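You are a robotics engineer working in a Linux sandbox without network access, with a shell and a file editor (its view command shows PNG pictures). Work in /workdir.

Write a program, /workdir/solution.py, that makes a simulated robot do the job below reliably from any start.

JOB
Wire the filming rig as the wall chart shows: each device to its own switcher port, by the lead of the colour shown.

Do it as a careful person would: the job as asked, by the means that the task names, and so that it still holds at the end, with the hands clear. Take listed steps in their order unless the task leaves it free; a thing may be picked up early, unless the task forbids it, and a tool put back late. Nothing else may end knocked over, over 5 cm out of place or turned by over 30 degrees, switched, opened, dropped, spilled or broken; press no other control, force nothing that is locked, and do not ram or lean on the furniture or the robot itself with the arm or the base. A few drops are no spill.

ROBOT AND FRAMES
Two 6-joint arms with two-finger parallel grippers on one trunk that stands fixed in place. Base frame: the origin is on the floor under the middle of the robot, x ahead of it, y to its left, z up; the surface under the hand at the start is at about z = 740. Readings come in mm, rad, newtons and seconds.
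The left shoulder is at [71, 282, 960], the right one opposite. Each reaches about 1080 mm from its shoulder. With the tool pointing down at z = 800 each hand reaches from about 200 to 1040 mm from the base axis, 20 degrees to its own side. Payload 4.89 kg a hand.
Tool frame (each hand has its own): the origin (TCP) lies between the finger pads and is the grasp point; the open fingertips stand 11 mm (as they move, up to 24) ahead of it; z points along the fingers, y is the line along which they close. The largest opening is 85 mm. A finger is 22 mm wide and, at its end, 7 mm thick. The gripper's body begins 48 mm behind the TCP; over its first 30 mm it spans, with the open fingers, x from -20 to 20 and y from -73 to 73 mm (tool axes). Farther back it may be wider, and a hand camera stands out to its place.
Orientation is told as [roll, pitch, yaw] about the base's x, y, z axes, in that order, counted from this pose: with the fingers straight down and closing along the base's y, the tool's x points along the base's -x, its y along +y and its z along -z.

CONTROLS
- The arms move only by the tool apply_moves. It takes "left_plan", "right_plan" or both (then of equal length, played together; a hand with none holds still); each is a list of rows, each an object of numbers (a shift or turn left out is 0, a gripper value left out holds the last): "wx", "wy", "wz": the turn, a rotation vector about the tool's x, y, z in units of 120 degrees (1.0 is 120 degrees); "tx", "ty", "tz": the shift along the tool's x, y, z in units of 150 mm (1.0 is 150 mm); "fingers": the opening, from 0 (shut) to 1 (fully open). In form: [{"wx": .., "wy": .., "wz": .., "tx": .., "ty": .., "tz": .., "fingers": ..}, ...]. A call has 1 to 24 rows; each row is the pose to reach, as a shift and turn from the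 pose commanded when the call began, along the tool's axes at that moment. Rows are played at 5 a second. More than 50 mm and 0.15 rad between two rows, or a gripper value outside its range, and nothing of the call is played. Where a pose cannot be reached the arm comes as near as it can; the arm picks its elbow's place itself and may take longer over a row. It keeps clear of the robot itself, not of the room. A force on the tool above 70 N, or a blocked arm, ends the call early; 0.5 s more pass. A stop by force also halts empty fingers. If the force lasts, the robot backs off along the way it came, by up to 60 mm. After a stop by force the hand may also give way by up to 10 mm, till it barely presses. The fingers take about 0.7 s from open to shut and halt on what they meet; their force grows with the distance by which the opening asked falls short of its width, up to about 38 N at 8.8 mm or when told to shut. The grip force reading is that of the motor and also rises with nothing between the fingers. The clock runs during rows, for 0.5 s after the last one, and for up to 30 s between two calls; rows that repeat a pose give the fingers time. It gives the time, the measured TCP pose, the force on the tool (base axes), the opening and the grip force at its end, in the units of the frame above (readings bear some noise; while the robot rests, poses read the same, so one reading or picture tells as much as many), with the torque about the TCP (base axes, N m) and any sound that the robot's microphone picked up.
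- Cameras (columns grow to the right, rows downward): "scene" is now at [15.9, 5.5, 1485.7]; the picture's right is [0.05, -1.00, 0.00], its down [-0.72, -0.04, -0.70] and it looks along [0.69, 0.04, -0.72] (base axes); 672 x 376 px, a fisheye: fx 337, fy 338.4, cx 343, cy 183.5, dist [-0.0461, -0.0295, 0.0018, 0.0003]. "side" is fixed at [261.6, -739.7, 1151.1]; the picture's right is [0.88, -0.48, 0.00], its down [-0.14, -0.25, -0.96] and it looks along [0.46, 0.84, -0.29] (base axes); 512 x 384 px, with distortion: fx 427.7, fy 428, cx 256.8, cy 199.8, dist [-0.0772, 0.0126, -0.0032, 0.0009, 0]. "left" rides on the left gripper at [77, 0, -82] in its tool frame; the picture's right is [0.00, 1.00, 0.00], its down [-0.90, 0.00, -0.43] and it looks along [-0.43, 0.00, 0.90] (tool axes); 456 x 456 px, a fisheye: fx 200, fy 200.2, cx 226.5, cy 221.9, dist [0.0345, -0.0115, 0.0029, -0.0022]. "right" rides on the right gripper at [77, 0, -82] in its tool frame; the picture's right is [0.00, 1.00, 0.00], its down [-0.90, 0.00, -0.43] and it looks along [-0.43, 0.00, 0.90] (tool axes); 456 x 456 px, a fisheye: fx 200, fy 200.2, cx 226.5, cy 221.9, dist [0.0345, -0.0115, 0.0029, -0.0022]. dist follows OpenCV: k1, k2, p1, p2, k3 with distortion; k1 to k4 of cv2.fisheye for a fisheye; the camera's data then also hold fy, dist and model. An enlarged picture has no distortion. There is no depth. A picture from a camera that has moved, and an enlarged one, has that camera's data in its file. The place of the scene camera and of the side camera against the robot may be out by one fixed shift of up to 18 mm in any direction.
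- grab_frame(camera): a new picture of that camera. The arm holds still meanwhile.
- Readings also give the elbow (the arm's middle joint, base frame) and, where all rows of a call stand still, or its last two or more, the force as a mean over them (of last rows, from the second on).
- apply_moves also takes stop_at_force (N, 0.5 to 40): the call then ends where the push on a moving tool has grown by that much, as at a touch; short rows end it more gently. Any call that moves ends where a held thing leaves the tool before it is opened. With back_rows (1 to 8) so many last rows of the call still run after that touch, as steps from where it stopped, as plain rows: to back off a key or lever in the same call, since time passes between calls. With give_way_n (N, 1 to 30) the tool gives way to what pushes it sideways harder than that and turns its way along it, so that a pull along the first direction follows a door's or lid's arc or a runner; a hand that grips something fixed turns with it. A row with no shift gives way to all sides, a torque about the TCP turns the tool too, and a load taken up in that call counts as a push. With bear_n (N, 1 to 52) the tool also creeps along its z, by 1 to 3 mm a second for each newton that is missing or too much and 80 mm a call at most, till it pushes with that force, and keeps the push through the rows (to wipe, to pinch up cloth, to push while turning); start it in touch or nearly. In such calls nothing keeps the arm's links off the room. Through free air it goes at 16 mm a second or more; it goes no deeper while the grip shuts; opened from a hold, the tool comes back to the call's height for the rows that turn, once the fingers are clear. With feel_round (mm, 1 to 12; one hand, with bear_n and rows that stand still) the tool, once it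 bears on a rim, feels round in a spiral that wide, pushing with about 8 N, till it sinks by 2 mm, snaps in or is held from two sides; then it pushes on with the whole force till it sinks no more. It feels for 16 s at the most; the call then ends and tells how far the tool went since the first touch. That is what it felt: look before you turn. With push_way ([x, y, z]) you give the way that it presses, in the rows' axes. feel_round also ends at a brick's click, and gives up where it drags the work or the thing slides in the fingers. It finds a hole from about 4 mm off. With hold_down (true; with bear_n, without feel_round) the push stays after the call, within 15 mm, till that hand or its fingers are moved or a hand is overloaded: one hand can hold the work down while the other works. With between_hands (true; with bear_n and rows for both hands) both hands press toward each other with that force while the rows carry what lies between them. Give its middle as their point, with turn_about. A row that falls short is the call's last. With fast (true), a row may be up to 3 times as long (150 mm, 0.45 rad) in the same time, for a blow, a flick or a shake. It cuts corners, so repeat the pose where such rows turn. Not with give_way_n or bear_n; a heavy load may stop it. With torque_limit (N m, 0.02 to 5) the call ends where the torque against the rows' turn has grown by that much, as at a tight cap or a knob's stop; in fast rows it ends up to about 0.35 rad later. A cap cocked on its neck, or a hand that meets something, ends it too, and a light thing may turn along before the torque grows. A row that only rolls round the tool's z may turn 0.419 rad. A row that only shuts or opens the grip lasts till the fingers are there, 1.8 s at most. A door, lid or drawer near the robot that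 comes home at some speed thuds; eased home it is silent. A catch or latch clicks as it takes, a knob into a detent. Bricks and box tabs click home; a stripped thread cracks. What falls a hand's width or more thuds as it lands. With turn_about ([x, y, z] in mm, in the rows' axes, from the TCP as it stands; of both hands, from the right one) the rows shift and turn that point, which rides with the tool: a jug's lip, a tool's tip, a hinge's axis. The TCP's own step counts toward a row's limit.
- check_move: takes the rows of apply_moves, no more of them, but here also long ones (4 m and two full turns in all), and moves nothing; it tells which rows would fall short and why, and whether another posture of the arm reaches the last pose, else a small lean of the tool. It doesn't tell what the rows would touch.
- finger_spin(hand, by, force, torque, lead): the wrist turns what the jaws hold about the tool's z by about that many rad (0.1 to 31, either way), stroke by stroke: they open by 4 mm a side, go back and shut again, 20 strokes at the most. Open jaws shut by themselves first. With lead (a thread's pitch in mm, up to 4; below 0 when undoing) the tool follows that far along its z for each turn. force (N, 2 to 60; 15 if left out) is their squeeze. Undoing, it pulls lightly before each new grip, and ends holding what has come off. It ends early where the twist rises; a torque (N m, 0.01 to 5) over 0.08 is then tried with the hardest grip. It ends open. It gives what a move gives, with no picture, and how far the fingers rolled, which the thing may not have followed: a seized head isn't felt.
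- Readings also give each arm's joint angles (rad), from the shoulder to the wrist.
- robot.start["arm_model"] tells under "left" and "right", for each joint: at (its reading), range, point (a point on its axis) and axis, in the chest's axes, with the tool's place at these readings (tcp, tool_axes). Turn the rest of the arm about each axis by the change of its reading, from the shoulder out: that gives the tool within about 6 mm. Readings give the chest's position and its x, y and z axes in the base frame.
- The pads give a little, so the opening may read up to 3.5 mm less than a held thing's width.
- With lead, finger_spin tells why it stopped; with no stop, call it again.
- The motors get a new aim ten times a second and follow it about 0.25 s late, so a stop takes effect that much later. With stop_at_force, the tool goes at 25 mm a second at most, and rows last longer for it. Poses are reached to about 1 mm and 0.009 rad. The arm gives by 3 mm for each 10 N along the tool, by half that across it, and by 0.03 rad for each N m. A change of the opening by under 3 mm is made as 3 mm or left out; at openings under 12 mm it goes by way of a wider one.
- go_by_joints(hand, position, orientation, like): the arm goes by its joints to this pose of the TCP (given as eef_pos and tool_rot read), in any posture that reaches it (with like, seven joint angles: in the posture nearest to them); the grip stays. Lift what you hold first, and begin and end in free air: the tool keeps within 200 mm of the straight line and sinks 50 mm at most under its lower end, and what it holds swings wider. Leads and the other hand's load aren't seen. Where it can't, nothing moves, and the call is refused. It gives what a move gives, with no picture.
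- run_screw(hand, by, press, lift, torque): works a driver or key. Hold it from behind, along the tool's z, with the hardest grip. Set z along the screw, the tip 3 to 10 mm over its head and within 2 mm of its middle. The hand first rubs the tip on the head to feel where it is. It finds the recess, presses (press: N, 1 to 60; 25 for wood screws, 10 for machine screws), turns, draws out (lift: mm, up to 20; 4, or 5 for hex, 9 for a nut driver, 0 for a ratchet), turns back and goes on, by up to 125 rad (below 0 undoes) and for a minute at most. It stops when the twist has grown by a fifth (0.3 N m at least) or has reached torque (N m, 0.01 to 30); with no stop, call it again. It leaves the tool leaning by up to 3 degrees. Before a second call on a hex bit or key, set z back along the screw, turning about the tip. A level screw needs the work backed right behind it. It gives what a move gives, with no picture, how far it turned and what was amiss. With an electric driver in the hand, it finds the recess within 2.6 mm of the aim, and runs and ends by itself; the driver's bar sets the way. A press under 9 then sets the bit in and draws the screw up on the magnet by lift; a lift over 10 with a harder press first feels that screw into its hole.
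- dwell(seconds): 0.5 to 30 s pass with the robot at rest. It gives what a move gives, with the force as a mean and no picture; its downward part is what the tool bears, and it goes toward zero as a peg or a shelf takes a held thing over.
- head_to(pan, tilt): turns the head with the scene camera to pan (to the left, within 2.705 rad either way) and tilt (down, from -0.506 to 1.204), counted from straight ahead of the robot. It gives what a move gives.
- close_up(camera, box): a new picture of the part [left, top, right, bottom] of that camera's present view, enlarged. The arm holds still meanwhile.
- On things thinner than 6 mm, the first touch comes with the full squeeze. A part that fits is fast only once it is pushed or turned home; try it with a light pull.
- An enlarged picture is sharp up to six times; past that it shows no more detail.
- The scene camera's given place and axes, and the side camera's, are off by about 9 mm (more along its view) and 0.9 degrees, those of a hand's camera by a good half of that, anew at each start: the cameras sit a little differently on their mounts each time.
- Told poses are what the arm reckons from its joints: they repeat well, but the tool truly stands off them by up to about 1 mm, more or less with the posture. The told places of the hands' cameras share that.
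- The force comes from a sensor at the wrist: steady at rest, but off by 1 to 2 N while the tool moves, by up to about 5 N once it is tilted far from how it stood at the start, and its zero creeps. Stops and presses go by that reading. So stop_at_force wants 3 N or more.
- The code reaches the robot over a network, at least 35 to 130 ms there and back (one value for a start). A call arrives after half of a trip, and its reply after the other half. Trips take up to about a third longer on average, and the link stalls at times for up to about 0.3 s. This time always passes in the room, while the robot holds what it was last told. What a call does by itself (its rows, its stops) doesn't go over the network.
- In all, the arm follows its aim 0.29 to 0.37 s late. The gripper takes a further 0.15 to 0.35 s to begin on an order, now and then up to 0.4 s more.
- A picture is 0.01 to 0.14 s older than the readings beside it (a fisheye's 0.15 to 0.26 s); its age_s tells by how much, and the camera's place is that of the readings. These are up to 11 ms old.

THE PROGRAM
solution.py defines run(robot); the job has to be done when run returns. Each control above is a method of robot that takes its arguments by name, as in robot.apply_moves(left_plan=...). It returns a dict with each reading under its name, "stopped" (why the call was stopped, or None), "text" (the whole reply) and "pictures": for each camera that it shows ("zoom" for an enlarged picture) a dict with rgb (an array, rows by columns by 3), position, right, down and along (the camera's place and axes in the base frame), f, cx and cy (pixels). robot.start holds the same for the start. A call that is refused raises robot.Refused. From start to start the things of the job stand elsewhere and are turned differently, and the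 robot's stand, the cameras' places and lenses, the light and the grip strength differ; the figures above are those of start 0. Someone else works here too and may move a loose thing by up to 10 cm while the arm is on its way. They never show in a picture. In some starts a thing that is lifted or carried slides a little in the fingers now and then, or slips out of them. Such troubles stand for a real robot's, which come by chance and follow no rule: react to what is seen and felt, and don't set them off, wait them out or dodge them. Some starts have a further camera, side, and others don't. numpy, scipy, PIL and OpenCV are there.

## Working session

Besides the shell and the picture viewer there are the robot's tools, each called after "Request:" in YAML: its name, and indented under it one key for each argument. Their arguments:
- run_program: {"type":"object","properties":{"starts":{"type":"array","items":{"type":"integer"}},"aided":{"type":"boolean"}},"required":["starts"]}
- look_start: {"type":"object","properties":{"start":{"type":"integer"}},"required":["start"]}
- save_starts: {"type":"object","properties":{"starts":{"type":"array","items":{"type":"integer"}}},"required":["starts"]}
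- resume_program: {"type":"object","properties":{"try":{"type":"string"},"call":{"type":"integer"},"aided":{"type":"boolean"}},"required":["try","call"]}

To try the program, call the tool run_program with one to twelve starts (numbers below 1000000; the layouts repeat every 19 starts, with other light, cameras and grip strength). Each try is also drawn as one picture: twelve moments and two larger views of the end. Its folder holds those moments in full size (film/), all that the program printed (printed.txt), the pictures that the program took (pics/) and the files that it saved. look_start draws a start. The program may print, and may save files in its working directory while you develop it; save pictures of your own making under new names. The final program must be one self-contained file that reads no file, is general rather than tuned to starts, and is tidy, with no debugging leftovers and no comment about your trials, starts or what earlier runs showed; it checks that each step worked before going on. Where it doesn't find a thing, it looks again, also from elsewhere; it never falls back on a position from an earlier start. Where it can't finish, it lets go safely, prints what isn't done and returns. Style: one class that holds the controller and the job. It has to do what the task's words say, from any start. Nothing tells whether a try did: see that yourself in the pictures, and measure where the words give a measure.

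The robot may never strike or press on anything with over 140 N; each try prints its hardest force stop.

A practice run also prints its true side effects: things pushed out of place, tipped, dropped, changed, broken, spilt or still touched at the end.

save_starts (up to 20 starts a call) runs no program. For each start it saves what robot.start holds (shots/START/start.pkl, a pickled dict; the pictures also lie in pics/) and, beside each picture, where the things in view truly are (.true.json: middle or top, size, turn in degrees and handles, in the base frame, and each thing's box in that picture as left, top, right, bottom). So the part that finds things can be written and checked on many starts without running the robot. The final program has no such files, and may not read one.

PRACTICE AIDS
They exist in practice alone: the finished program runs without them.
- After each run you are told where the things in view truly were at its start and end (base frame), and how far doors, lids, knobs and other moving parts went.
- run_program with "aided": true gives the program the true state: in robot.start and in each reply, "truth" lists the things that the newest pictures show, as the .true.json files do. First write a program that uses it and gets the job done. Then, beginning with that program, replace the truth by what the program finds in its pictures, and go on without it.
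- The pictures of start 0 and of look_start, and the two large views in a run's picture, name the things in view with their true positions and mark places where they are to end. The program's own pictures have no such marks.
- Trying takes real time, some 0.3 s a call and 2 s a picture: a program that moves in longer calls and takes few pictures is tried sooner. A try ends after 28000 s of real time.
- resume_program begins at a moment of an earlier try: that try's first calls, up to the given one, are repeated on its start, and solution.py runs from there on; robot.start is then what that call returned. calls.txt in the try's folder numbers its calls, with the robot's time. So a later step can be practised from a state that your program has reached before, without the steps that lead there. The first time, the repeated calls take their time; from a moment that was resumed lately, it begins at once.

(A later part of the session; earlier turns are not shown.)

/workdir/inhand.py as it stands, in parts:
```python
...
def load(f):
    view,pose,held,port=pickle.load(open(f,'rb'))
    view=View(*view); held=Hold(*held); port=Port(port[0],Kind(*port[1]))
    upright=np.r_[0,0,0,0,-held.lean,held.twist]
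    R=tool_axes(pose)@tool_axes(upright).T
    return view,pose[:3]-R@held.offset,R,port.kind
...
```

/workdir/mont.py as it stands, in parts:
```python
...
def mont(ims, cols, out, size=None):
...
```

Request:
run_program:
  starts: [19,21,22,23,24,25,27,29,30,31,33,34]

```text
start 19: the program ran to its end; ended at 1948 s after 1531 calls; force stops 0; side effects: none; picture: runs/012_start19/film.png
truly, at the start (base frame, mm): red lead middle [691.0, 108.0, 745.0]; red plug middle [628.0, 363.0, 746.0], turned 11.0 degrees; red plug middle [743.0, -149.0, 746.0], turned -176.0 degrees; blue lead middle [720.0, 137.0, 743.0]; blue plug middle [704.0, 363.0, 746.0], turned 0.0 degrees; blue plug middle [754.0, -88.0, 746.0], turned -176.0 degrees; green lead middle [537.0, 45.0, 743.0]; green plug middle [528.0, 275.0, 746.0], turned 2.0 degrees; green plug middle [546.0, -185.0, 746.0], turned -178.0 degrees; white lead middle [713.0, -65.0, 743.0]; white plug middle [690.0, 197.0, 746.0], turned 5.0 degrees; white plug middle [747.0, -325.0, 746.0], turned -172.0 degrees; yellow lead middle [723.0, 22.0, 744.0]; yellow plug middle [747.0, 271.0, 746.0], turned 14.0 degrees; yellow plug middle [689.0, -225.0, 746.0], turned -165.0 degrees
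truly, at the end (base frame, mm): red lead middle [659.0, 259.0, 753.0]; red plug middle [789.0, 378.0, 772.0], turned -91.0 degrees; red plug middle [789.0, 165.0, 772.0], turned -90.0 degrees; blue lead middle [618.0, 155.0, 749.0]; blue plug middle [654.0, 256.0, 748.0], turned -90.0 degrees; blue plug middle [789.0, 121.0, 772.0], turned -89.0 degrees; green lead middle [675.0, -24.0, 754.0]; green plug middle [791.0, 77.0, 771.0], turned -91.0 degrees; green plug middle [792.0, -103.0, 772.0], turned -90.0 degrees; white lead middle [661.0, -90.0, 751.0]; white plug middle [789.0, 33.0, 771.0], turned -89.0 degrees; white plug middle [789.0, -193.0, 771.0], turned -89.0 degrees; yellow lead middle [670.0, -161.0, 751.0]; yellow plug middle [789.0, -11.0, 771.0], turned -89.0 degrees; yellow plug middle [789.0, -302.0, 771.0], turned -91.0 degrees
 seen.
Setback: the white plug is not where it was seen.
Setback: the white plug is not where it was seen.
Setback: the white plug is not where it was seen.
Setback: the white plug is not where it was seen.
Setback: the yellow plug is not where it was seen.
Setback: the yellow plug is not where it was seen.
Setback: the yellow plug is not where it was seen.
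Setback: the yellow plug is not where it was seen.
Setback: the yellow plug is not where it was seen.
Setback: the yellow plug is not where it was seen.
Setback: the yellow plug is not where it was seen.
Setback: the yellow plug is not where it was seen.
Setback: a plug has slid in the fingers.
Setback: a plug has slid in the fingers.
Setback: a plug has slid in the fingers.
Setback: a plug has slid in the fingers.
Setback: a plug has slid in the fingers.
Setback: a plug has slid in the fingers.
Setback: a plug has slid in the fingers.
Setback: a plug has slid in the fingers.
Setback: the white plug is not where it was seen.
Setback: the white plug is not where it was seen.
Setback: the white plug is not where it was seen.
Setback: the white plug is not where it was seen.
Setback: the white plug is not where it was seen.
Setback: the white plug is not where it was seen.
Setback: the white plug is not where it was seen.
Setback: the white plug is not where it was seen.
Setback: the yellow plug is not where it was seen.
Setback: the yellow plug is not where it was seen.
Setback: the yellow plug is not where it was seen.
Setback: the yellow plug is not where it was seen.
Setback: the yellow plug is not where it was seen.
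Setback: the yellow plug is not where it was seen.
Setback: the yellow plug is not where it was seen.
Setback: the yellow plug is not where it was seen.
Setback: a plug has slid in the fingers.
Setback: a plug has slid in the fingers.
Setback: a plug has slid in the fingers.
Setback: a plug has slid in the fingers.
Setback: a plug has slid in the fingers.
Setback: a plug has slid in the fingers.
Setback: a plug has slid in the fingers.
Setback: a plug has slid in the fingers.
Setback: the red plug is not where it was seen.
Setback: the red plug is not where it was seen.
Setback: the red plug is not where it was seen.
Setback: the red plug is not where it was seen.
Setback: the red plug is not where it was seen.
Setback: the red plug is not where it was seen.
Setback: the red plug is not where it was seen.
Setback: the red plug is not where it was seen.
Not wired: red, blue, white, yellow.

start 21: the program ran to its end; ended at 1348 s after 1410 calls; force stops 0; side effects: none; picture: runs/012_start21/film.png
truly, at the start (base frame, mm): red lead middle [672.0, 115.0, 744.0]; red plug middle [637.0, 375.0, 746.0], turned 6.0 degrees; red plug middle [697.0, -146.0, 746.0], turned 178.0 degrees; blue lead middle [774.0, 99.0, 743.0]; blue plug middle [808.0, 324.0, 746.0], turned -8.0 degrees; blue plug middle [740.0, -126.0, 746.0], turned 171.0 degrees; green lead middle [656.0, 135.0, 743.0]; green plug middle [717.0, 355.0, 746.0], turned -10.0 degrees; green plug middle [596.0, -85.0, 746.0], turned 166.0 degrees; white lead middle [750.0, -18.0, 743.0]; white plug middle [723.0, 243.0, 746.0], turned 6.0 degrees; white plug middle [774.0, -280.0, 746.0], turned -175.0 degrees; yellow lead middle [674.0, -31.0, 744.0]; yellow plug middle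 [615.0, 213.0, 746.0], turned 36.0 degrees; yellow plug middle [696.0, -289.0, 746.0], turned -173.0 degrees
truly, at the end (base frame, mm): red lead middle [709.0, 256.0, 756.0]; red plug middle [839.0, 377.0, 773.0], turned -87.0 degrees; red plug middle [839.0, 166.0, 773.0], turned -92.0 degrees; blue lead middle [723.0, 181.0, 753.0]; blue plug middle [839.0, 257.0, 772.0], turned -90.0 degrees; blue plug middle [839.0, 121.0, 772.0], turned -90.0 degrees; green lead middle [725.0, -24.0, 755.0]; green plug middle [842.0, 77.0, 771.0], turned -95.0 degrees; green plug middle [842.0, -103.0, 772.0], turned -89.0 degrees; white lead middle [711.0, -87.0, 751.0]; white plug middle [839.0, 33.0, 772.0], turned -90.0 degrees; white plug middle [839.0, -193.0, 771.0], turned -89.0 degrees; yellow lead middle [614.0, -305.0, 706.0]; yellow plug middle [839.0, -303.0, 771.0], turned 90.0 degrees; yellow plug middle [519.0, -312.0, 511.0], turned -43.0 degrees
Setback: no loose yellow plug is to be seen.
Setback: no loose yellow plug is to be seen.
Setback: no loose yellow plug is to be seen.
Setback: no loose yellow plug is to be seen.
Setback: no loose yellow plug is to be seen.
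Setback: no loose yellow plug is to be seen.
Setback: no loose yellow plug is to be seen.
Setback: no loose yellow plug is to be seen.
Setback: a plug has slid in the fingers.
Setback: a plug has slid in the fingers.
Setback: a plug has slid in the fingers.
Setback: no loose yellow plug is to be seen.
Setback: no loose yellow plug is to be seen.
Setback: no loose yellow plug is to be seen.
Setback: no loose yellow plug is to be seen.
Setback: no loose yellow plug is to be seen.
Setback: no loose yellow plug is to be seen.
Setback: no loose yellow plug is to be seen.
Setback: no loose yellow plug is to be seen.
Setback: the green plug is not where it was seen.
Setback: the green plug is not where it was seen.
Setback: the green plug is not where it was seen.
Setback: the green plug is not where it was seen.
Setback: the green plug is not where it was seen.
Setback: the green plug is not where it was seen.
Setback: the green plug is not where it was seen.
Setback: the green plug is not where it was seen.
Setback: no loose yellow plug is to be seen.
Setback: no loose yellow plug is to be seen.
Setback: no loose yellow plug is to be seen.
Setback: no loose yellow plug is to be seen.
Setback: no loose yellow plug is to be seen.
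Setback: no loose yellow plug is to be seen.
Setback: no loose yellow plug is to be seen.
Setback: no loose yellow plug is to be seen.
Setback: the green plug is not where it was seen.
Setback: the green plug is not where it was seen.
Setback: the green plug is not where it was seen.
Setback: the green plug is not where it was seen.
Setback: the green plug is not where it was seen.
Setback: the green plug is not where it was seen.
Setback: the green plug is not where it was seen.
Setback: the green plug is not where it was seen.
Not wired: green, yellow.

start 22: the program ran to its end; ended at 1026 s after 744 calls; force stops 0; side effects: none; picture: runs/012_start22/film.png
truly, at the start (base frame, mm): red lead middle [703.0, 72.0, 743.0]; red plug middle [714.0, 335.0, 746.0], turned -3.0 degrees; red plug middle [712.0, -189.0, 746.0], turned -173.0 degrees; blue lead middle [731.0, 27.0, 743.0]; blue plug middle [733.0, 254.0, 746.0], turned -1.0 degrees; blue plug middle [731.0, -200.0, 746.0], turned -178.0 degrees; green lead middle [629.0, -47.0, 743.0]; green plug middle [609.0, 182.0, 746.0], turned 5.0 degrees; green plug middle [648.0, -277.0, 746.0], turned -175.0 degrees; white lead middle [683.0, -38.0, 743.0]; white plug middle [678.0, 224.0, 746.0], turned 1.0 degrees; white plug middle [689.0, -301.0, 746.0], turned -179.0 degrees; yellow lead middle [578.0, 0.0, 743.0]; yellow plug middle [564.0, 262.0, 746.0], turned 3.0 degrees; yellow plug middle [592.0, -262.0, 746.0], turned -177.0 degrees
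truly, at the end (base frame, mm): red lead middle [659.0, 210.0, 755.0]; red plug middle [790.0, 328.0, 772.0], turned -91.0 degrees; red plug middle [790.0, 115.0, 772.0], turned -89.0 degrees; blue lead middle [673.0, 127.0, 753.0]; blue plug middle [789.0, 207.0, 772.0], turned -90.0 degrees; blue plug middle [789.0, 71.0, 772.0], turned -89.0 degrees; green lead middle [675.0, -73.0, 755.0]; green plug middle [792.0, 27.0, 772.0], turned -90.0 degrees; green plug middle [792.0, -152.0, 772.0], turned -90.0 degrees; white lead middle [661.0, -137.0, 751.0]; white plug middle [789.0, -17.0, 771.0], turned -89.0 degrees; white plug middle [789.0, -242.0, 771.0], turned -90.0 degrees; yellow lead middle [669.0, -212.0, 751.0]; yellow plug middle [789.0, -61.0, 771.0], turned -89.0 degrees; yellow plug middle [789.0, -352.0, 771.0], turned -90.0 degrees
Setback: a plug has slid in the fingers.
Setback: a plug has slid in the fingers.
Setback: a plug has slid in the fingers.
Setback: a plug has slid in the fingers.
Setback: a plug has slid in the fingers.
Setback: a plug has slid in the fingers.
Setback: a plug has slid in the fingers.
Setback: a plug has slid in the fingers.
Setback: a plug has slid in the fingers.
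Setback: a plug has slid in the fingers.
Setback: a plug has slid in the fingers.
All leads are wired.

start 23: the program ran to its end; ended at 1505 s after 1135 calls; force stops 0; side effects: none; picture: runs/012_start23/film.png
truly, at the start (base frame, mm): red lead middle [545.0, 31.0, 743.0]; red plug middle [534.0, 294.0, 746.0], turned 2.0 degrees; red plug middle [554.0, -231.0, 746.0], turned -179.0 degrees; blue lead middle [712.0, -5.0, 744.0]; blue plug middle [709.0, 222.0, 746.0], turned 4.0 degrees; blue plug middle [715.0, -231.0, 746.0], turned -177.0 degrees; green lead middle [504.0, -205.0, 743.0]; green plug middle [509.0, 25.0, 746.0], turned -1.0 degrees; green plug middle [498.0, -435.0, 746.0], turned 179.0 degrees; white lead middle [692.0, -136.0, 743.0]; white plug middle [680.0, 125.0, 746.0], turned 8.0 degrees; white plug middle [678.0, -398.0, 746.0], turned 176.0 degrees; yellow lead middle [556.0, -134.0, 743.0]; yellow plug middle [484.0, 112.0, 746.0], turned 30.0 degrees; yellow plug middle [582.0, -395.0, 746.0], turned -177.0 degrees
truly, at the end (base frame, mm): red lead middle [563.0, 174.0, 748.0]; red plug middle [601.0, 276.0, 748.0], turned 86.0 degrees; red plug middle [740.0, 65.0, 772.0], turned -91.0 degrees; blue lead middle [622.0, 83.0, 752.0]; blue plug middle [739.0, 157.0, 772.0], turned -90.0 degrees; blue plug middle [739.0, 21.0, 772.0], turned -90.0 degrees; green lead middle [626.0, -123.0, 754.0]; green plug middle [742.0, -23.0, 772.0], turned -90.0 degrees; green plug middle [742.0, -203.0, 772.0], turned -90.0 degrees; white lead middle [611.0, -188.0, 751.0]; white plug middle [739.0, -67.0, 772.0], turned -90.0 degrees; white plug middle [739.0, -293.0, 771.0], turned -89.0 degrees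; yellow lead middle [620.0, -261.0, 750.0]; yellow plug middle [739.0, -111.0, 771.0], turned -90.0 degrees; yellow plug middle [739.0, -402.0, 771.0], turned -90.0 degrees
Setback: a plug has slid in the fingers.
Setback: a plug has slid in the fingers.
Setback: a plug has slid in the fingers.
Setback: a plug has slid in the fingers.
Setback: a plug has slid in the fingers.
Setback: a plug has slid in the fingers.
Setback: a plug has slid in the fingers.
Setback: a plug has slid in the fingers.
Setback: a plug has slid in the fingers.
Setback: a plug has slid in the fingers.
Setback: a plug has slid in the fingers.
Setback: a plug has slid in the fingers.
Setback: a plug has slid in the fingers.
Setback: a plug has slid in the fingers.
Setback: a plug has slid in the fingers.
Setback: a plug has slid in the fingers.
Setback: a plug has slid in the fingers.
Setback: a plug has slid in the fingers.
Setback: a plug has slid in the fingers.
Setback: a plug has slid in the fingers.
Setback: a plug has slid in the fingers.
Setback: a plug has slid in the fingers.
Setback: a plug has slid in the fingers.
Setback: a plug has slid in the fingers.
Setback: a plug has slid in the fingers.
Setback: a plug has slid in the fingers.
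Setback: a plug has slid in the fingers.
Not wired: red.

start 24: the program ran to its end; ended at 1251 s after 1113 calls; force stops 0; side effects: none; picture: runs/012_start24/film.png
truly, at the start (base frame, mm): red lead middle [630.0, 111.0, 744.0]; red plug middle [584.0, 369.0, 746.0], turned 9.0 degrees; red plug middle [663.0, -147.0, 746.0], turned 171.0 degrees; blue lead middle [626.0, 31.0, 743.0]; blue plug middle [644.0, 255.0, 746.0], turned 0.0 degrees; blue plug middle [610.0, -194.0, 746.0], turned 180.0 degrees; green lead middle [446.0, -1.0, 743.0]; green plug middle [457.0, 229.0, 746.0], turned -3.0 degrees; green plug middle [434.0, -231.0, 746.0], turned 177.0 degrees; white lead middle [586.0, -13.0, 743.0]; white plug middle [570.0, 249.0, 746.0], turned 3.0 degrees; white plug middle [602.0, -275.0, 746.0], turned -177.0 degrees; yellow lead middle [517.0, -76.0, 743.0]; yellow plug middle [516.0, 187.0, 746.0], turned 0.0 degrees; yellow plug middle [518.0, -338.0, 746.0], turned -180.0 degrees
truly, at the end (base frame, mm): red lead middle [560.0, 261.0, 753.0]; red plug middle [690.0, 377.0, 772.0], turned -90.0 degrees; red plug middle [690.0, 165.0, 772.0], turned -90.0 degrees; blue lead middle [573.0, 178.0, 753.0]; blue plug middle [689.0, 257.0, 772.0], turned -90.0 degrees; blue plug middle [689.0, 121.0, 772.0], turned -89.0 degrees; green lead middle [575.0, -22.0, 758.0]; green plug middle [692.0, 77.0, 772.0], turned -90.0 degrees; green plug middle [692.0, -103.0, 772.0], turned -90.0 degrees; white lead middle [502.0, -102.0, 748.0]; white plug middle [556.0, 32.0, 747.0], turned -90.0 degrees; white plug middle [689.0, -193.0, 771.0], turned -90.0 degrees; yellow lead middle [569.0, -162.0, 752.0];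 yellow plug middle [689.0, -11.0, 771.0], turned -89.0 degrees; yellow plug middle [689.0, -302.0, 772.0], turned -90.0 degrees
Setback: a plug has slid in the fingers.
Setback: the white plug is not where it was seen.
Setback: the white plug is not where it was seen.
Setback: the white plug is not where it was seen.
Setback: the white plug is not where it was seen.
Setback: the white plug is not where it was seen.
Setback: the white plug is not where it was seen.
Setback: the white plug is not where it was seen.
Setback: a plug has slid in the fingers.
Setback: a plug has slid in the fingers.
Setback: a plug has slid in the fingers.
Setback: a plug has slid in the fingers.
Setback: a plug has slid in the fingers.
Setback: a plug has slid in the fingers.
Setback: a plug has slid in the fingers.
Setback: a plug has slid in the fingers.
Setback: no loose white plug is to be seen.
Setback: no loose white plug is to be seen.
Setback: no loose white plug is to be seen.
Setback: no loose white plug is to be seen.
Setback: no loose white plug is to be seen.
Setback: no loose white plug is to be seen.
Setback: no loose white plug is to be seen.
Setback: no loose white plug is to be seen.
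Setback: a plug has slid in the fingers.
Setback: no loose white plug is to be seen.
Setback: no loose white plug is to be seen.
Setback: no loose white plug is to be seen.
Setback: no loose white plug is to be seen.
Setback: no loose white plug is to be seen.
Setback: no loose white plug is to be seen.
Setback: no loose white plug is to be seen.
Setback: no loose white plug is to be seen.
Not wired: white.

start 25: the program ran to its end; ended at 1259 s after 1139 calls; force stops 0; side effects: none; picture: runs/012_start25/film.png
truly, at the start (base frame, mm): red lead middle [661.0, -141.0, 743.0]; red plug middle [686.0, 121.0, 746.0], turned -5.0 degrees; red plug middle [636.0, -402.0, 746.0], turned 174.0 degrees; blue lead middle [639.0, -10.0, 743.0]; blue plug middle [652.0, 217.0, 746.0], turned -1.0 degrees; blue plug middle [598.0, -233.0, 746.0], turned 165.0 degrees; green lead middle [558.0, -27.0, 744.0]; green plug middle [609.0, 184.0, 746.0], turned 6.0 degrees; green plug middle [493.0, -235.0, 746.0], turned -176.0 degrees; white lead middle [724.0, -215.0, 743.0]; white plug middle [724.0, 47.0, 746.0], turned 0.0 degrees; white plug middle [724.0, -478.0, 746.0], turned -180.0 degrees; yellow lead middle [562.0, -219.0, 743.0]; yellow plug middle [538.0, 41.0, 746.0], turned 4.0 degrees; yellow plug middle [582.0, -481.0, 746.0], turned -175.0 degrees
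truly, at the end (base frame, mm): red lead middle [609.0, 111.0, 753.0]; red plug middle [740.0, 228.0, 772.0], turned -91.0 degrees; red plug middle [740.0, 16.0, 772.0], turned -90.0 degrees; blue lead middle [623.0, 28.0, 753.0]; blue plug middle [739.0, 108.0, 772.0], turned -90.0 degrees; blue plug middle [738.0, -29.0, 771.0], turned -89.0 degrees; green lead middle [625.0, -171.0, 757.0]; green plug middle [741.0, -72.0, 772.0], turned -91.0 degrees; green plug middle [742.0, -252.0, 772.0], turned -90.0 degrees; white lead middle [553.0, -251.0, 748.0]; white plug middle [606.0, -113.0, 746.0], turned -91.0 degrees; white plug middle [739.0, -342.0, 772.0], turned -90.0 degrees; yellow lead middle [619.0, -310.0, 752.0]; yellow plug middle [739.0, -160.0, 772.0], turned -90.0 degrees; yellow plug middle [739.0, -451.0, 771.0], turned -93.0 degrees
Setback: a plug has slid in the fingers.
Setback: the white plug is not where it was seen.
Setback: the white plug is not where it was seen.
Setback: the white plug is not where it was seen.
Setback: the white plug is not where it was seen.
Setback: the white plug is not where it was seen.
Setback: the white plug is not where it was seen.
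Setback: the white plug is not where it was seen.
Setback: a plug has slid in the fingers.
Setback: a plug has slid in the fingers.
Setback: a plug has slid in the fingers.
Setback: a plug has slid in the fingers.
Setback: a plug has slid in the fingers.
Setback: a plug has slid in the fingers.
Setback: a plug has slid in the fingers.
Setback: a plug has slid in the fingers.
Setback: no loose white plug is to be seen.
Setback: no loose white plug is to be seen.
Setback: no loose white plug is to be seen.
Setback: no loose white plug is to be seen.
Setback: no loose white plug is to be seen.
Setback: no loose white plug is to be seen.
Setback: no loose white plug is to be seen.
Setback: no loose white plug is to be seen.
Setback: no loose white plug is to be seen.
Setback: no loose white plug is to be seen.
Setback: no loose white plug is to be seen.
Setback: no loose white plug is to be seen.
Setback: no loose white plug is to be seen.
Setback: no loose white plug is to be seen.
Setback: no loose white plug is to be seen.
Setback: no loose white plug is to be seen.
Not wired: white.

start 27: the program ran to its end; ended at 1592 s after 1469 calls; force stops 0; side effects: none; picture: runs/012_start27/film.png
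truly, at the start (base frame, mm): red lead middle [644.0, 79.0, 743.0]; red plug middle [620.0, 341.0, 746.0], turned 3.0 degrees; red plug middle [670.0, -181.0, 746.0], turned -178.0 degrees; blue lead middle [779.0, -69.0, 743.0]; blue plug middle [777.0, 158.0, 746.0], turned 0.0 degrees; blue plug middle [779.0, -297.0, 746.0], turned -180.0 degrees; green lead middle [612.0, -66.0, 743.0]; green plug middle [610.0, 164.0, 746.0], turned 1.0 degrees; green plug middle [615.0, -296.0, 746.0], turned -179.0 degrees; white lead middle [712.0, -16.0, 743.0]; white plug middle [708.0, 246.0, 746.0], turned 1.0 degrees; white plug middle [715.0, -279.0, 746.0], turned -179.0 degrees; yellow lead middle [651.0, -18.0, 743.0]; yellow plug middle [674.0, 241.0, 746.0], turned -4.0 degrees; yellow plug middle [662.0, -269.0, 746.0], turned -155.0 degrees
truly, at the end (base frame, mm): red lead middle [709.0, 262.0, 752.0]; red plug middle [840.0, 377.0, 771.0], turned -90.0 degrees; red plug middle [840.0, 165.0, 772.0], turned -90.0 degrees; blue lead middle [723.0, 179.0, 753.0]; blue plug middle [839.0, 258.0, 772.0], turned -90.0 degrees; blue plug middle [839.0, 121.0, 772.0], turned -90.0 degrees; green lead middle [724.0, -24.0, 758.0]; green plug middle [842.0, 77.0, 772.0], turned -91.0 degrees; green plug middle [841.0, -103.0, 772.0], turned -89.0 degrees; white lead middle [652.0, -103.0, 748.0]; white plug middle [706.0, 31.0, 747.0], turned -89.0 degrees; white plug middle [839.0, -192.0, 771.0], turned -90.0 degrees; yellow lead middle [720.0, -160.0, 750.0]; yellow plug middle [839.0, -10.0, 772.0], turned -90.0 degrees; yellow plug middle [839.0, -302.0, 771.0], turned -92.0 degrees
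Setback: the fingers landed on something beside the yellow plug.
Setback: a plug has slid in the fingers.
Setback: a plug has slid in the fingers.
Setback: the white plug is not where it was seen.
Setback: the white plug is not where it was seen.
Setback: the white plug is not where it was seen.
Setback: the white plug is not where it was seen.
Setback: the white plug is not where it was seen.
Setback: the white plug is not where it was seen.
Setback: the white plug is not where it was seen.
Setback: a plug has slid in the fingers.
Setback: a plug has slid in the fingers.
Setback: a plug has slid in the fingers.
Setback: a plug has slid in the fingers.
Setback: a plug has slid in the fingers.
Setback: a plug has slid in the fingers.
Setback: a plug has slid in the fingers.
Setback: a plug has slid in the fingers.
Setback: no loose white plug is to be seen.
Setback: no loose white plug is to be seen.
Setback: no loose white plug is to be seen.
Setback: no loose white plug is to be seen.
Setback: no loose white plug is to be seen.
Setback: no loose white plug is to be seen.
Setback: no loose white plug is to be seen.
Setback: no loose white plug is to be seen.
Setback: a plug has slid in the fingers.
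Setback: a plug has slid in the fingers.
Setback: a plug has slid in the fingers.
Setback: no loose white plug is to be seen.
Setback: no loose white plug is to be seen.
Setback: no loose white plug is to be seen.
Setback: no loose white plug is to be seen.
Setback: no loose white plug is to be seen.
Setback: no loose white plug is to be seen.
Setback: no loose white plug is to be seen.
Setback: no loose white plug is to be seen.
Setback: the red plug is not where it was seen.
Setback: the red plug is not where it was seen.
Setback: the red plug is not where it was seen.
Setback: the red plug is not where it was seen.
Setback: the red plug is not where it was seen.
Setback: the red plug is not where it was seen.
Setback: the red plug is not where it was seen.
Setback: the red plug is not where it was seen.
Not wired: red, white.

start 29: the program ran to its end; ended at 1439 s after 1392 calls; force stops 0; side effects: none; picture: runs/012_start29/film.png
truly, at the start (base frame, mm): red lead middle [579.0, 79.0, 743.0]; red plug middle [597.0, 341.0, 746.0], turned -4.0 degrees; red plug middle [561.0, -183.0, 746.0], turned 176.0 degrees; blue lead middle [678.0, 66.0, 743.0]; blue plug middle [690.0, 292.0, 746.0], turned -2.0 degrees; blue plug middle [663.0, -161.0, 746.0], turned 177.0 degrees; green lead middle [504.0, -32.0, 743.0]; green plug middle [493.0, 197.0, 746.0], turned 3.0 degrees; green plug middle [515.0, -262.0, 746.0], turned -177.0 degrees; white lead middle [679.0, -102.0, 743.0]; white plug middle [677.0, 161.0, 746.0], turned 0.0 degrees; white plug middle [679.0, -364.0, 746.0], turned 180.0 degrees; yellow lead middle [551.0, -54.0, 743.0]; yellow plug middle [551.0, 208.0, 746.0], turned 0.0 degrees; yellow plug middle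 [550.0, -317.0, 746.0], turned 180.0 degrees
truly, at the end (base frame, mm): red lead middle [610.0, 204.0, 754.0]; red plug middle [740.0, 327.0, 771.0], turned -95.0 degrees; red plug middle [740.0, 115.0, 772.0], turned -90.0 degrees; blue lead middle [623.0, 130.0, 753.0]; blue plug middle [739.0, 208.0, 772.0], turned -91.0 degrees; blue plug middle [739.0, 71.0, 771.0], turned -89.0 degrees; green lead middle [624.0, -72.0, 757.0]; green plug middle [742.0, 27.0, 772.0], turned -90.0 degrees; green plug middle [741.0, -153.0, 772.0], turned -90.0 degrees; white lead middle [553.0, -153.0, 748.0]; white plug middle [608.0, -17.0, 747.0], turned -89.0 degrees; white plug middle [739.0, -242.0, 771.0], turned -90.0 degrees; yellow lead middle [619.0, -212.0, 751.0]; yellow plug middle [739.0, -61.0, 771.0], turned -90.0 degrees; yellow plug middle [739.0, -352.0, 771.0], turned -91.0 degrees
Setback: a plug has slid in the fingers.
Setback: the white plug is not where it was seen.
Setback: the white plug is not where it was seen.
Setback: the white plug is not where it was seen.
Setback: the white plug is not where it was seen.
Setback: the white plug is not where it was seen.
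Setback: the white plug is not where it was seen.
Setback: the white plug is not where it was seen.
Setback: a plug has slid in the fingers.
Setback: a plug has slid in the fingers.
Setback: a plug has slid in the fingers.
Setback: a plug has slid in the fingers.
Setback: a plug has slid in the fingers.
Setback: a plug has slid in the fingers.
Setback: a plug has slid in the fingers.
Setback: a plug has slid in the fingers.
Setback: a plug has slid in the fingers.
Setback: a plug has slid in the fingers.
Setback: a plug has slid in the fingers.
Setback: a plug has slid in the fingers.
Setback: no loose white plug is to be seen.
Setback: no loose white plug is to be seen.
Setback: no loose white plug is to be seen.
Setback: no loose white plug is to be seen.
Setback: no loose white plug is to be seen.
Setback: no loose white plug is to be seen.
Setback: no loose white plug is to be seen.
Setback: no loose white plug is to be seen.
Setback: a plug has slid in the fingers.
Setback: no loose white plug is to be seen.
Setback: no loose white plug is to be seen.
Setback: no loose white plug is to be seen.
Setback: no loose white plug is to be seen.
Setback: no loose white plug is to be seen.
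Setback: no loose white plug is to be seen.
Setback: no loose white plug is to be seen.
Setback: no loose white plug is to be seen.
Setback: the red plug is not where it was seen.
Setback: the red plug is not where it was seen.
Setback: the red plug is not where it was seen.
Setback: the red plug is not where it was seen.
Setback: the red plug is not where it was seen.
Setback: the red plug is not where it was seen.
Setback: the red plug is not where it was seen.
Setback: the red plug is not where it was seen.
Not wired: red, white.

start 30: the program ran to its end; ended at 1177 s after 899 calls; force stops 1, the hardest at 70 N; side effects: none; picture: runs/012_start30/film.png
truly, at the start (base frame, mm): red lead middle [669.0, -37.0, 743.0]; red plug middle [725.0, 218.0, 746.0], turned -4.0 degrees; red plug middle [614.0, -291.0, 746.0], turned 180.0 degrees; blue lead middle [704.0, -113.0, 744.0]; blue plug middle [687.0, 113.0, 746.0], turned 8.0 degrees; blue plug middle [712.0, -340.0, 746.0], turned -179.0 degrees; green lead middle [549.0, -34.0, 743.0]; green plug middle [565.0, 195.0, 746.0], turned -4.0 degrees; green plug middle [533.0, -264.0, 746.0], turned 176.0 degrees; white lead middle [769.0, -27.0, 743.0]; white plug middle [780.0, 235.0, 746.0], turned -2.0 degrees; white plug middle [758.0, -290.0, 746.0], turned 178.0 degrees; yellow lead middle [669.0, -176.0, 743.0]; yellow plug middle [603.0, 75.0, 746.0], turned 4.0 degrees; yellow plug middle [687.0, -433.0, 746.0], turned 172.0 degrees
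truly, at the end (base frame, mm): red lead middle [659.0, 110.0, 754.0]; red plug middle [789.0, 228.0, 772.0], turned -89.0 degrees; red plug middle [790.0, 16.0, 772.0], turned -90.0 degrees; blue lead middle [673.0, 31.0, 753.0]; blue plug middle [789.0, 108.0, 772.0], turned -90.0 degrees; blue plug middle [789.0, -28.0, 772.0], turned -90.0 degrees; green lead middle [675.0, -174.0, 755.0]; green plug middle [792.0, -72.0, 771.0], turned -93.0 degrees; green plug middle [792.0, -252.0, 772.0], turned -90.0 degrees; white lead middle [662.0, -237.0, 752.0]; white plug middle [789.0, -116.0, 772.0], turned -90.0 degrees; white plug middle [790.0, -342.0, 772.0], turned -90.0 degrees; yellow lead middle [670.0, -311.0, 753.0]; yellow plug middle [789.0, -160.0, 772.0], turned -90.0 degrees; yellow plug middle [789.0, -452.0, 772.0], turned -91.0 degrees
Setback: the fingers landed on something beside the white plug.
Setback: the fingers landed on something beside the red plug.
Setback: the fingers landed on something beside the white plug.
Setback: a plug has slid in the fingers.
Setback: a plug has slid in the fingers.
Setback: the green plug is not where it was seen.
Setback: the green plug is not where it was seen.
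Setback: the green plug is not where it was seen.
Setback: the green plug is not where it was seen.
Setback: the green plug is not where it was seen.
Setback: the green plug is not where it was seen.
Setback: the green plug is not where it was seen.
Setback: the green plug is not where it was seen.
Setback: the green plug is not where it was seen.
Setback: the green plug is not where it was seen.
Setback: the green plug is not where it was seen.
Setback: the green plug is not where it was seen.
Setback: the green plug is not where it was seen.
Setback: the green plug is not where it was seen.
Setback: the green plug is not where it was seen.
Setback: the green plug is not where it was seen.
Not wired: green.

start 31: the program ran to its end; ended at 1061 s after 942 calls; force stops 0; side effects: none; picture: runs/012_start31/film.png
truly, at the start (base frame, mm): red lead middle [711.0, -28.0, 743.0]; red plug middle [696.0, 234.0, 746.0], turned 3.0 degrees; red plug middle [726.0, -291.0, 746.0], turned -177.0 degrees; blue lead middle [674.0, -112.0, 743.0]; blue plug middle [684.0, 115.0, 746.0], turned -3.0 degrees; blue plug middle [663.0, -340.0, 746.0], turned 177.0 degrees; green lead middle [503.0, -43.0, 743.0]; green plug middle [503.0, 187.0, 746.0], turned 0.0 degrees; green plug middle [502.0, -273.0, 746.0], turned 180.0 degrees; white lead middle [625.0, -41.0, 743.0]; white plug middle [628.0, 221.0, 746.0], turned -1.0 degrees; white plug middle [621.0, -304.0, 746.0], turned 179.0 degrees; yellow lead middle [551.0, -50.0, 743.0]; yellow plug middle [546.0, 213.0, 746.0], turned 1.0 degrees; yellow plug middle [555.0, -312.0, 746.0], turned -179.0 degrees
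truly, at the end (base frame, mm): red lead middle [609.0, 207.0, 755.0]; red plug middle [740.0, 327.0, 772.0], turned -88.0 degrees; red plug middle [740.0, 116.0, 772.0], turned -89.0 degrees; blue lead middle [623.0, 130.0, 752.0]; blue plug middle [739.0, 208.0, 771.0], turned -90.0 degrees; blue plug middle [739.0, 71.0, 771.0], turned -90.0 degrees; green lead middle [625.0, -71.0, 758.0]; green plug middle [742.0, 28.0, 772.0], turned -91.0 degrees; green plug middle [742.0, -152.0, 772.0], turned -90.0 degrees; white lead middle [553.0, -152.0, 749.0]; white plug middle [606.0, -15.0, 747.0], turned -90.0 degrees; white plug middle [739.0, -242.0, 772.0], turned -90.0 degrees; yellow lead middle [620.0, -212.0, 752.0]; yellow plug middle [739.0, -60.0, 772.0], turned -90.0 degrees; yellow plug middle [739.0, -353.0, 772.0], turned -90.0 degrees
Setback: a plug slipped out of the fingers.
Setback: a plug has slid in the fingers.
Setback: the white plug is not where it was seen.
Setback: the white plug is not where it was seen.
Setback: the white plug is not where it was seen.
Setback: the white plug is not where it was seen.
Setback: the white plug is not where it was seen.
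Setback: the white plug is not where it was seen.
Setback: the white plug is not where it was seen.
Setback: no loose white plug is to be seen.
Setback: no loose white plug is to be seen.
Setback: the white plug is not where it was seen.
Setback: no loose white plug is to be seen.
Setback: no loose white plug is to be seen.
Setback: no loose white plug is to be seen.
Setback: no loose white plug is to be seen.
Setback: no loose white plug is to be seen.
Setback: no loose white plug is to be seen.
Setback: no loose white plug is to be seen.
Setback: no loose white plug is to be seen.
Setback: no loose white plug is to be seen.
Setback: no loose white plug is to be seen.
Setback: no loose white plug is to be seen.
Setback: no loose white plug is to be seen.
Setback: no loose white plug is to be seen.
Not wired: white.

start 33: the program ran to its end; ended at 1337 s after 1054 calls; force stops 0; side effects: none; picture: runs/012_start33/film.png
truly, at the start (base frame, mm): red lead middle [715.0, -1.0, 743.0]; red plug middle [743.0, 250.0, 746.0], turned 13.0 degrees; red plug middle [690.0, -257.0, 746.0], turned 174.0 degrees; blue lead middle [723.0, 132.0, 745.0]; blue plug middle [672.0, 352.0, 746.0], turned 13.0 degrees; blue plug middle [760.0, -93.0, 746.0], turned -171.0 degrees; green lead middle [528.0, 127.0, 743.0]; green plug middle [529.0, 357.0, 746.0], turned 0.0 degrees; green plug middle [527.0, -103.0, 746.0], turned 180.0 degrees; white lead middle [695.0, 83.0, 743.0]; white plug middle [717.0, 344.0, 746.0], turned 1.0 degrees; white plug middle [674.0, -179.0, 746.0], turned 175.0 degrees; yellow lead middle [578.0, -57.0, 743.0]; yellow plug middle [606.0, 204.0, 746.0], turned -6.0 degrees; yellow plug middle [550.0, -318.0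, 746.0], turned 174.0 degrees
truly, at the end (base frame, mm): red lead middle [660.0, 262.0, 752.0]; red plug middle [790.0, 378.0, 772.0], turned -91.0 degrees; red plug middle [790.0, 165.0, 772.0], turned -90.0 degrees; blue lead middle [673.0, 178.0, 752.0]; blue plug middle [789.0, 258.0, 771.0], turned -90.0 degrees; blue plug middle [789.0, 121.0, 772.0], turned -89.0 degrees; green lead middle [675.0, -23.0, 754.0]; green plug middle [792.0, 78.0, 772.0], turned -91.0 degrees; green plug middle [792.0, -102.0, 772.0], turned -90.0 degrees; white lead middle [661.0, -86.0, 751.0]; white plug middle [789.0, 33.0, 771.0], turned -90.0 degrees; white plug middle [789.0, -192.0, 771.0], turned -90.0 degrees; yellow lead middle [670.0, -161.0, 752.0]; yellow plug middle [789.0, -10.0, 771.0], turned -90.0 degrees; yellow plug middle [789.0, -302.0, 772.0], turned -90.0 degrees
Setback: a plug has slid in the fingers.
Setback: a plug has slid in the fingers.
Setback: a plug has slid in the fingers.
Setback: a plug has slid in the fingers.
Setback: a plug has slid in the fingers.
Setback: a plug has slid in the fingers.
Setback: a plug has slid in the fingers.
Setback: a plug has slid in the fingers.
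Setback: a plug has slid in the fingers.
Setback: a plug has slid in the fingers.
Setback: a plug has slid in the fingers.
Setback: a plug has slid in the fingers.
Setback: a plug has slid in the fingers.
Setback: a plug has slid in the fingers.
Setback: a plug has slid in the fingers.
Setback: a plug has slid in the fingers.
Setback: a plug has slid in the fingers.
Setback: a plug has slid in the fingers.
Setback: a plug has slid in the fingers.
Setback: a plug has slid in the fingers.
Setback: a plug has slid in the fingers.
Setback: a plug has slid in the fingers.
Setback: a plug has slid in the fingers.
All leads are wired.

start 34: the program ran to its end; ended at 959 s after 889 calls; force stops 0; side effects: none; picture: runs/012_start34/film.png
truly, at the start (base frame, mm): red lead middle [590.0, 85.0, 743.0]; red plug middle [582.0, 348.0, 746.0], turned 2.0 degrees; red plug middle [598.0, -178.0, 746.0], turned -178.0 degrees; blue lead middle [665.0, 54.0, 743.0]; blue plug middle [659.0, 281.0, 748.0], turned 1.0 degrees; blue plug middle [673.0, -173.0, 746.0], turned -178.0 degrees; green lead middle [513.0, 71.0, 743.0]; green plug middle [515.0, 301.0, 746.0], turned 0.0 degrees; green plug middle [511.0, -159.0, 746.0], turned 180.0 degrees; white lead middle [676.0, 112.0, 743.0]; white plug middle [628.0, 370.0, 746.0], turned 11.0 degrees; white plug middle [723.0, -147.0, 746.0], turned -170.0 degrees; yellow lead middle [556.0, -20.0, 743.0]; yellow plug middle [549.0, 242.0, 746.0], turned 2.0 degrees; yellow plug middle [563.0, -283.0, 746.0], turned -178.0 degrees
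truly, at the end (base frame, mm): red lead middle [610.0, 259.0, 753.0]; red plug middle [740.0, 378.0, 772.0], turned -91.0 degrees; red plug middle [740.0, 165.0, 772.0], turned -90.0 degrees; blue lead middle [623.0, 179.0, 752.0]; blue plug middle [739.0, 257.0, 772.0], turned -90.0 degrees; blue plug middle [739.0, 121.0, 771.0], turned -89.0 degrees; green lead middle [625.0, -22.0, 758.0]; green plug middle [742.0, 77.0, 772.0], turned -90.0 degrees; green plug middle [742.0, -103.0, 772.0], turned -90.0 degrees; white lead middle [554.0, -102.0, 748.0]; white plug middle [608.0, 36.0, 747.0], turned -88.0 degrees; white plug middle [739.0, -193.0, 771.0], turned -90.0 degrees; yellow lead middle [619.0, -161.0, 751.0]; yellow plug middle [739.0, -10.0, 771.0], turned -90.0 degrees; yellow plug middle [739.0, -302.0, 771.0], turned -91.0 degrees
Setback: a plug has slid in the fingers.
Setback: the white plug is not where it was seen.
Setback: the white plug is not where it was seen.
Setback: the white plug is not where it was seen.
Setback: the white plug is not where it was seen.
Setback: the white plug is not where it was seen.
Setback: the white plug is not where it was seen.
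Setback: the white plug is not where it was seen.
Setback: no loose white plug is to be seen.
Setback: no loose white plug is to be seen.
Setback: no loose white plug is to be seen.
Setback: no loose white plug is to be seen.
Setback: no loose white plug is to be seen.
Setback: no loose white plug is to be seen.
Setback: no loose white plug is to be seen.
Setback: no loose white plug is to be seen.
Setback: no loose white plug is to be seen.
Setback: no loose white plug is to be seen.
Setback: no loose white plug is to be seen.
Setback: no loose white plug is to be seen.
Setback: no loose white plug is to be seen.
Setback: no loose white plug is to be seen.
Setback: no loose white plug is to be seen.
Setback: no loose white plug is to be seen.
Not wired: white.
```

```bash
cd /workdir && for s in 22 24 33; do echo == $s; grep -E "WIRE|gauge|SETBACK a plug|eased" runs/012_start$s/dbg.txt | sed -E 's/^\[([0-9]+) [0-9]+s\] */\1 /; s/eased.*/E/; s/SETBACK a plug.*/SLID/; s/gauge/g/' | awk '{ if ($2=="g") printf "[%s %.1f %.1f %.1f] ", $1,$3,$4,$5; else if ($2=="WIRE") printf "\n%s: ", $3; else printf "%s ", $2 }' | cut -c1-900; echo; done
```

```text
== 22

yellow: [169 -0.6 3.0 5.3] [171 -0.6 0.5 4.8] E [196 -1.4 3.0 5.6] [198 0.2 0.0 5.3] E 
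white: [234 -0.6 3.0 5.6] [236 -0.6 0.5 6.2] E [262 -2.6 5.5 6.2] [264 0.2 -0.5 7.0] E 
green: [289 -0.2 0.0 4.7] [291 0.4 -0.5 4.9] E [315 -1.4 3.0 5.3] [317 0.4 0.0 4.6] E 
blue: [342 -0.2 2.0 5.7] [344 -0.2 0.5 6.3] E [367 -1.6 7.5 5.5] [369 7.6 18.5 6.4] SLID [390 -1.0 7.5 5.4] [392 7.2 24.5 6.9] SLID [413 -1.0 8.0 5.4] [415 7.8 24.0 6.7] SLID [436 -0.2 7.5 5.5] [438 6.6 24.5 6.2] SLID [459 -2.0 8.5 5.0] [461 5.8 19.5 6.1] SLID [482 -0.8 8.0 5.6] [484 7.0 24.0 6.5] SLID [505 -1.2 7.5 5.4] [507 6.8 24.5 6.3] SLID [528 -1.2 8.0 5.2] [530 4.0 20.0 5.9] SLID 
red: [552 -0.0 -0.5 5.1] [554 -0.2 0.0 5.2] E [577 -0.8 0.0 4.7] [579 0.6 -2.0 3.4] E [591 1.0 -1.5 6.3] [593 -0.0 -1.0 8.9] [595 1.4 -2.0 4.6] [598 1.4 -1.5 6.2] [600 0.8 0.0 9.2] [602 2.0 -2.0 6.2] [604 0.2 0.0 7.2] [606 2.6 -2.5 7.3] [608 1.2 -0.5 2.8] 
yellow: 
white: 
green: 
blue: [640 -0.8 7.0 5.4] [642 7.8 24.5 7.4] SLID [663 -1.0 7.0 5.4] [665 6.2 19.5 6.2] SLID [686 -0.8 6.5 5.5] [688 6.8 18.5 6.4] SLID [709 -1.6 7.0 5.4] [711 0.2 0.0 5.6] E 
red: [723 0.4 -1.0 6.2] [725 -0.2 -0.5 8.8] [727 0.6 -1.5 4.5] [730 0.8 -1.0 6.5] [732 0.8 0.0 9.1] [734 2.0 -2.0 5.1] [736 0.8 0.0 7.3] [738 2.4 -2.5 7.5] [740 0.4 0.0 6.9] [742 1.8 -1.5 3.0] 

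== 24

yellow: [169 0.8 1.0 4.8] [171 0.4 -0.5 4.9] E [196 1.0 2.0 5.8] [198 -0.4 0.0 5.5] E 
white: [222 0.2 2.5 6.1] [224 -0.4 0.0 5.8] E [247 0.8 6.0 5.9] [249 7.8 19.0 7.9] SLID 
green: [320 0.8 -0.5 3.6] [322 -0.0 -0.5 3.4] E [346 -0.0 2.5 3.4] [348 0.6 -0.5 3.3] E 
blue: [373 0.8 1.5 5.3] [375 -0.0 0.0 5.9] E [398 1.4 6.5 5.0] [400 7.6 19.0 6.7] SLID [421 -1.0 7.5 5.0] [423 7.8 18.5 6.5] SLID [444 -0.6 7.5 5.3] [446 7.4 18.0 7.2] SLID [467 -0.8 7.5 5.2] [469 7.4 18.0 6.5] SLID [490 -0.2 7.0 5.5] [492 7.2 18.0 6.9] SLID [513 -1.2 8.0 5.3] [515 7.6 18.5 6.8] SLID [536 -1.2 8.0 5.0] [538 6.8 18.5 6.3] SLID [559 -0.4 7.5 5.1] [561 7.6 18.5 6.9] SLID 
red: [583 0.6 -1.0 3.6] [585 -0.4 0.0 4.0] E [608 0.6 2.5 4.0] [610 -0.0 0.0 4.3] E [622 -0.6 0.0 6.2] [624 -0.6 -1.0 9.3] [627 -1.0 -1.5 4.5] [629 -2.4 -1.0 7.2] [631 0.4 -0.5 7.8] [633 -1.2 0.0 8.1] [635 1.2 -1.0 8.6] [637 3.4 -1.5 4.5] 
yellow: 
white: 
green: 
blue: [853 -0.4 7.0 4.8] [855 7.8 19.0 6.8] SLID [876 -0.2 6.5 5.1] [878 0.6 -0.5 6.2] E 
red: [890 -1.6 2.5 6.2] [892 -1.2 -0.5 9.0] [895 -0.6 -2.0 3.5] [897 -2.0 -1.5 7.5] [899 1.0 -1.0 8.3] [901 -0.4 -0.5 8.3] [903 1.0 -1.0 8.5] [905 0.2 0.5 8.4] [907 2.8 -2.0 3.9] 
yellow: 
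white: 
green: 
blue: 
red: [1094 -0.8 1.0 6.1] [1096 -1.2 -1.0 9.0] [1099 7.0 3.5 3.1] [1101 -2.2 -1.0 7.4] [1103 0.2 -0.5 9.4] [1105 -1.2 0.0 7.9] [1107 1.4 -2.5 8.5] [1109 1.0 0.0 8.2] [1111 2.0 -1.5 4.5] 

== 33

yellow: [169 1.0 -1.0 4.9] [171 0.4 -1.5 5.3] E [196 0.6 2.0 5.5] [198 0.6 -1.0 6.0] E 
white: [234 1.6 -3.5 4.8] [236 -0.2 1.0 5.5] E [260 -0.8 5.5 5.9] [262 -0.8 1.0 5.6] E 
green: [286 0.8 0.0 4.6] [288 -0.2 0.5 4.4] E [312 -0.2 2.5 5.0] [314 -0.4 0.5 5.8] E 
blue: [339 1.4 0.5 5.4] [341 -0.0 0.0 5.8] E [364 -1.2 7.0 4.9] [366 4.4 20.0 5.5] SLID [387 -1.4 8.0 5.0] [389 6.2 24.5 6.4] SLID [410 -1.2 7.5 5.0] [412 4.0 20.0 5.9] SLID [433 -1.4 7.5 5.1] [435 6.8 18.5 6.0] SLID [456 -1.0 7.5 4.9] [458 5.8 24.5 5.9] SLID [479 -1.8 8.0 4.8] [481 6.8 24.5 6.4] SLID [502 -1.2 7.0 5.0] [504 5.6 18.5 6.1] SLID [525 -0.4 7.5 5.0] [527 6.0 24.5 6.5] SLID 
red: [549 0.2 -0.5 4.6] [551 -0.0 0.5 4.8] E [574 -0.6 4.5 4.0] [576 -0.4 0.0 5.1] E [588 1.8 -0.5 6.9] [590 0.4 -1.0 8.9] [593 2.8 -3.0 6.8] [595 2.0 -1.0 5.5] [597 1.4 -1.5 6.9] [599 -1.6 16.0 3.2] [601 0.4 -0.5 6.3] [603 1.4 -2.0 5.2] [605 -0.6 -2.5 3.1] 
yellow: 
white: 
green: 
blue: [637 -1.4 7.0 5.1] [639 5.8 18.5 6.0] SLID [660 -0.4 6.0 5.1] [662 6.2 19.0 5.8] SLID [683 -2.0 7.5 5.0] [685 5.0 20.5 5.9] SLID [706 -0.8 6.5 5.1] [708 7.4 24.5 5.8] SLID [729 -2.0 7.0 4.8] [731 6.8 18.5 6.1] SLID [752 -0.6 6.5 5.1] [754 7.6 24.5 6.4] SLID [775 -0.8 6.5 5.1] [777 6.8 24.5 6.1] SLID [798 -1.2 7.0 4.8] [800 7.2 17.5 6.3] SLID 
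red: [810 0.8 0.0 6.5] [812 0.6 -1.0 10.5] [815 2.4 -2.0 4.8] [817 2.2 -0.5 5.7] [819 1.4 -1.0 7.1] [821 2.0 -2.5 3.4] [823 0.8 -0.5 6.4] [825 1.8 -2.5 7.4] [827 -1.0 -2.0 3.7] 
yellow: 
white: 
green: 
blue: [859 0.4 2.0 5.5] [861 7.8 20.5 5.9] SLID [882 -1.0 6.5 5.2] [884 7.8 24.5 6.6] SLID [905 -0.8 6.5 5.1] [907 5.6 19.5 5.9] SLID [928 -1.4 7.0 4.9] [930 7.8 18.0 5.9] SLID [951 -3.6 8.0 4.8] [953 6.0 18.5 5.6] SLID [974 -0.8 6.5 4.9] [976 7.4 24.5 6.7] SLID [997 -1.2 6.5 4.8] [999 6.4 19.0 5.9] SLID [1020 -0.8 2.0 5.5] [1022 -0.0 0.0 5.5] E 
red: [1033 1.6 -1.0 7.0] [1035 0.8 -1.0 9.5] [1038 2.0 -2.0 5.1] [1040 2.4 -0.5 5.6] [1042 1.6 -1.5 6.9] [1044 2.6 -2.5 3.2] [1046 0.6 0.0 6.2] [1048 0.8 -2.5 6.4] [1050 -1.4 -1.5 7.8] [1052 -1.0 -2.5 3.2] 
```

```bash
cd /workdir && python - <<'EOF'
import pickle,cv2,numpy as np,mont,glob
fs=['012_start22/keep/367_aim','012_start22/keep/369_aim','012_start24/keep/247_aim','012_start24/keep/249_aim']
fs+=[f[5:-4] for f in sorted(glob.glob('runs/012_start23/keep/*_aim.pkl'),key=lambda f:int(f.split('/')[-1].split('_')[0]))[-2:]]
fs+=[f[5:-4] for f in sorted(glob.glob('runs/012_start19/keep/*_home.pkl'),key=lambda f:int(f.split('/')[-1].split('_')[0]))[:9]]
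fs+=[f[5:-4] for f in sorted(glob.glob('runs/012_start27/keep/*_home.pkl'),key=lambda f:int(f.split('/')[-1].split('_')[0]))[-3:]]
ims=[]
for f in fs:
    v=pickle.load(open('runs/'+f+'.pkl','rb'))[0]
    im=v[0][...,::-1].copy(); cv2.putText(im,f[9:],(5,20),0,0.7,(255,255,255),2); ims.append(im)
mont.mont(ims,6,'v/f1.png',(300,300))
EOF
grep -E "gauge|SETBACK" runs/012_start23/dbg.txt | tail -8; grep -n -B4 -A3 -E "70 N|force on the tool (rose|went|above)" runs/012_start30/dbg.txt | cut -c1-200 | head -30
```

```text
[1118 1479s]   gauge -1.0 -0.5 8.768
[1120 1481s]   gauge 1.0 -3.0 5.975
[1123 1492s]   gauge -1.2 2.0 5.868
[1125 1493s]   gauge -1.4 1.0 7.589
[1127 1494s]   gauge 0.6 -1.5 6.599
[1129 1496s]   gauge -0.2 0.0 5.773
[1131 1497s]   gauge 0.8 0.5 5.854
[1133 1499s]   gauge -1.8 2.5 5.207
19-[144 162s] SETBACK the fingers landed on something beside the white plug
20-[155 169s] bench {'yellow': (1, [[-120.0, -363.0]]), 'white': (1, [[-48.0, -217.0]]), 'red': (2, [[-81.0, 289.0], [-194.0, -221.0]])}
21-[159 177s]   take red left [-79.992 291.853   6.   ] 85.303 7 4 False short -0.298 [-0.402 -0.799  0.2  ]
22-[160 179s]   grip 11.9 [-7.138 -0.    22.1  ] [-7.     0.    22.498] 0.0 [-0.402 -0.699  0.2  ]
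23:[169 199s]   > apply_moves stopped in row 1 (left hand): the force on the tool passed its limit at 70 N (the readings are from after the  
24-[180 207s] bench {'yellow': (1, [[-121.0, -368.0]]), 'white': (1, [[-60.0, 307.0], [-48.0, -217.0]])}
25-[184 216s]   take white left [-59.874 310.988   6.   ] 92.28 1.0 5 True short 2.085 [-1.599  0.305  5.3  ]
26-[186 218s]   grip 17.3 [-6.203  0.    19.915] [-5.987  0.    20.089] 0.085 [-0.098  0.5    0.4  ]
```

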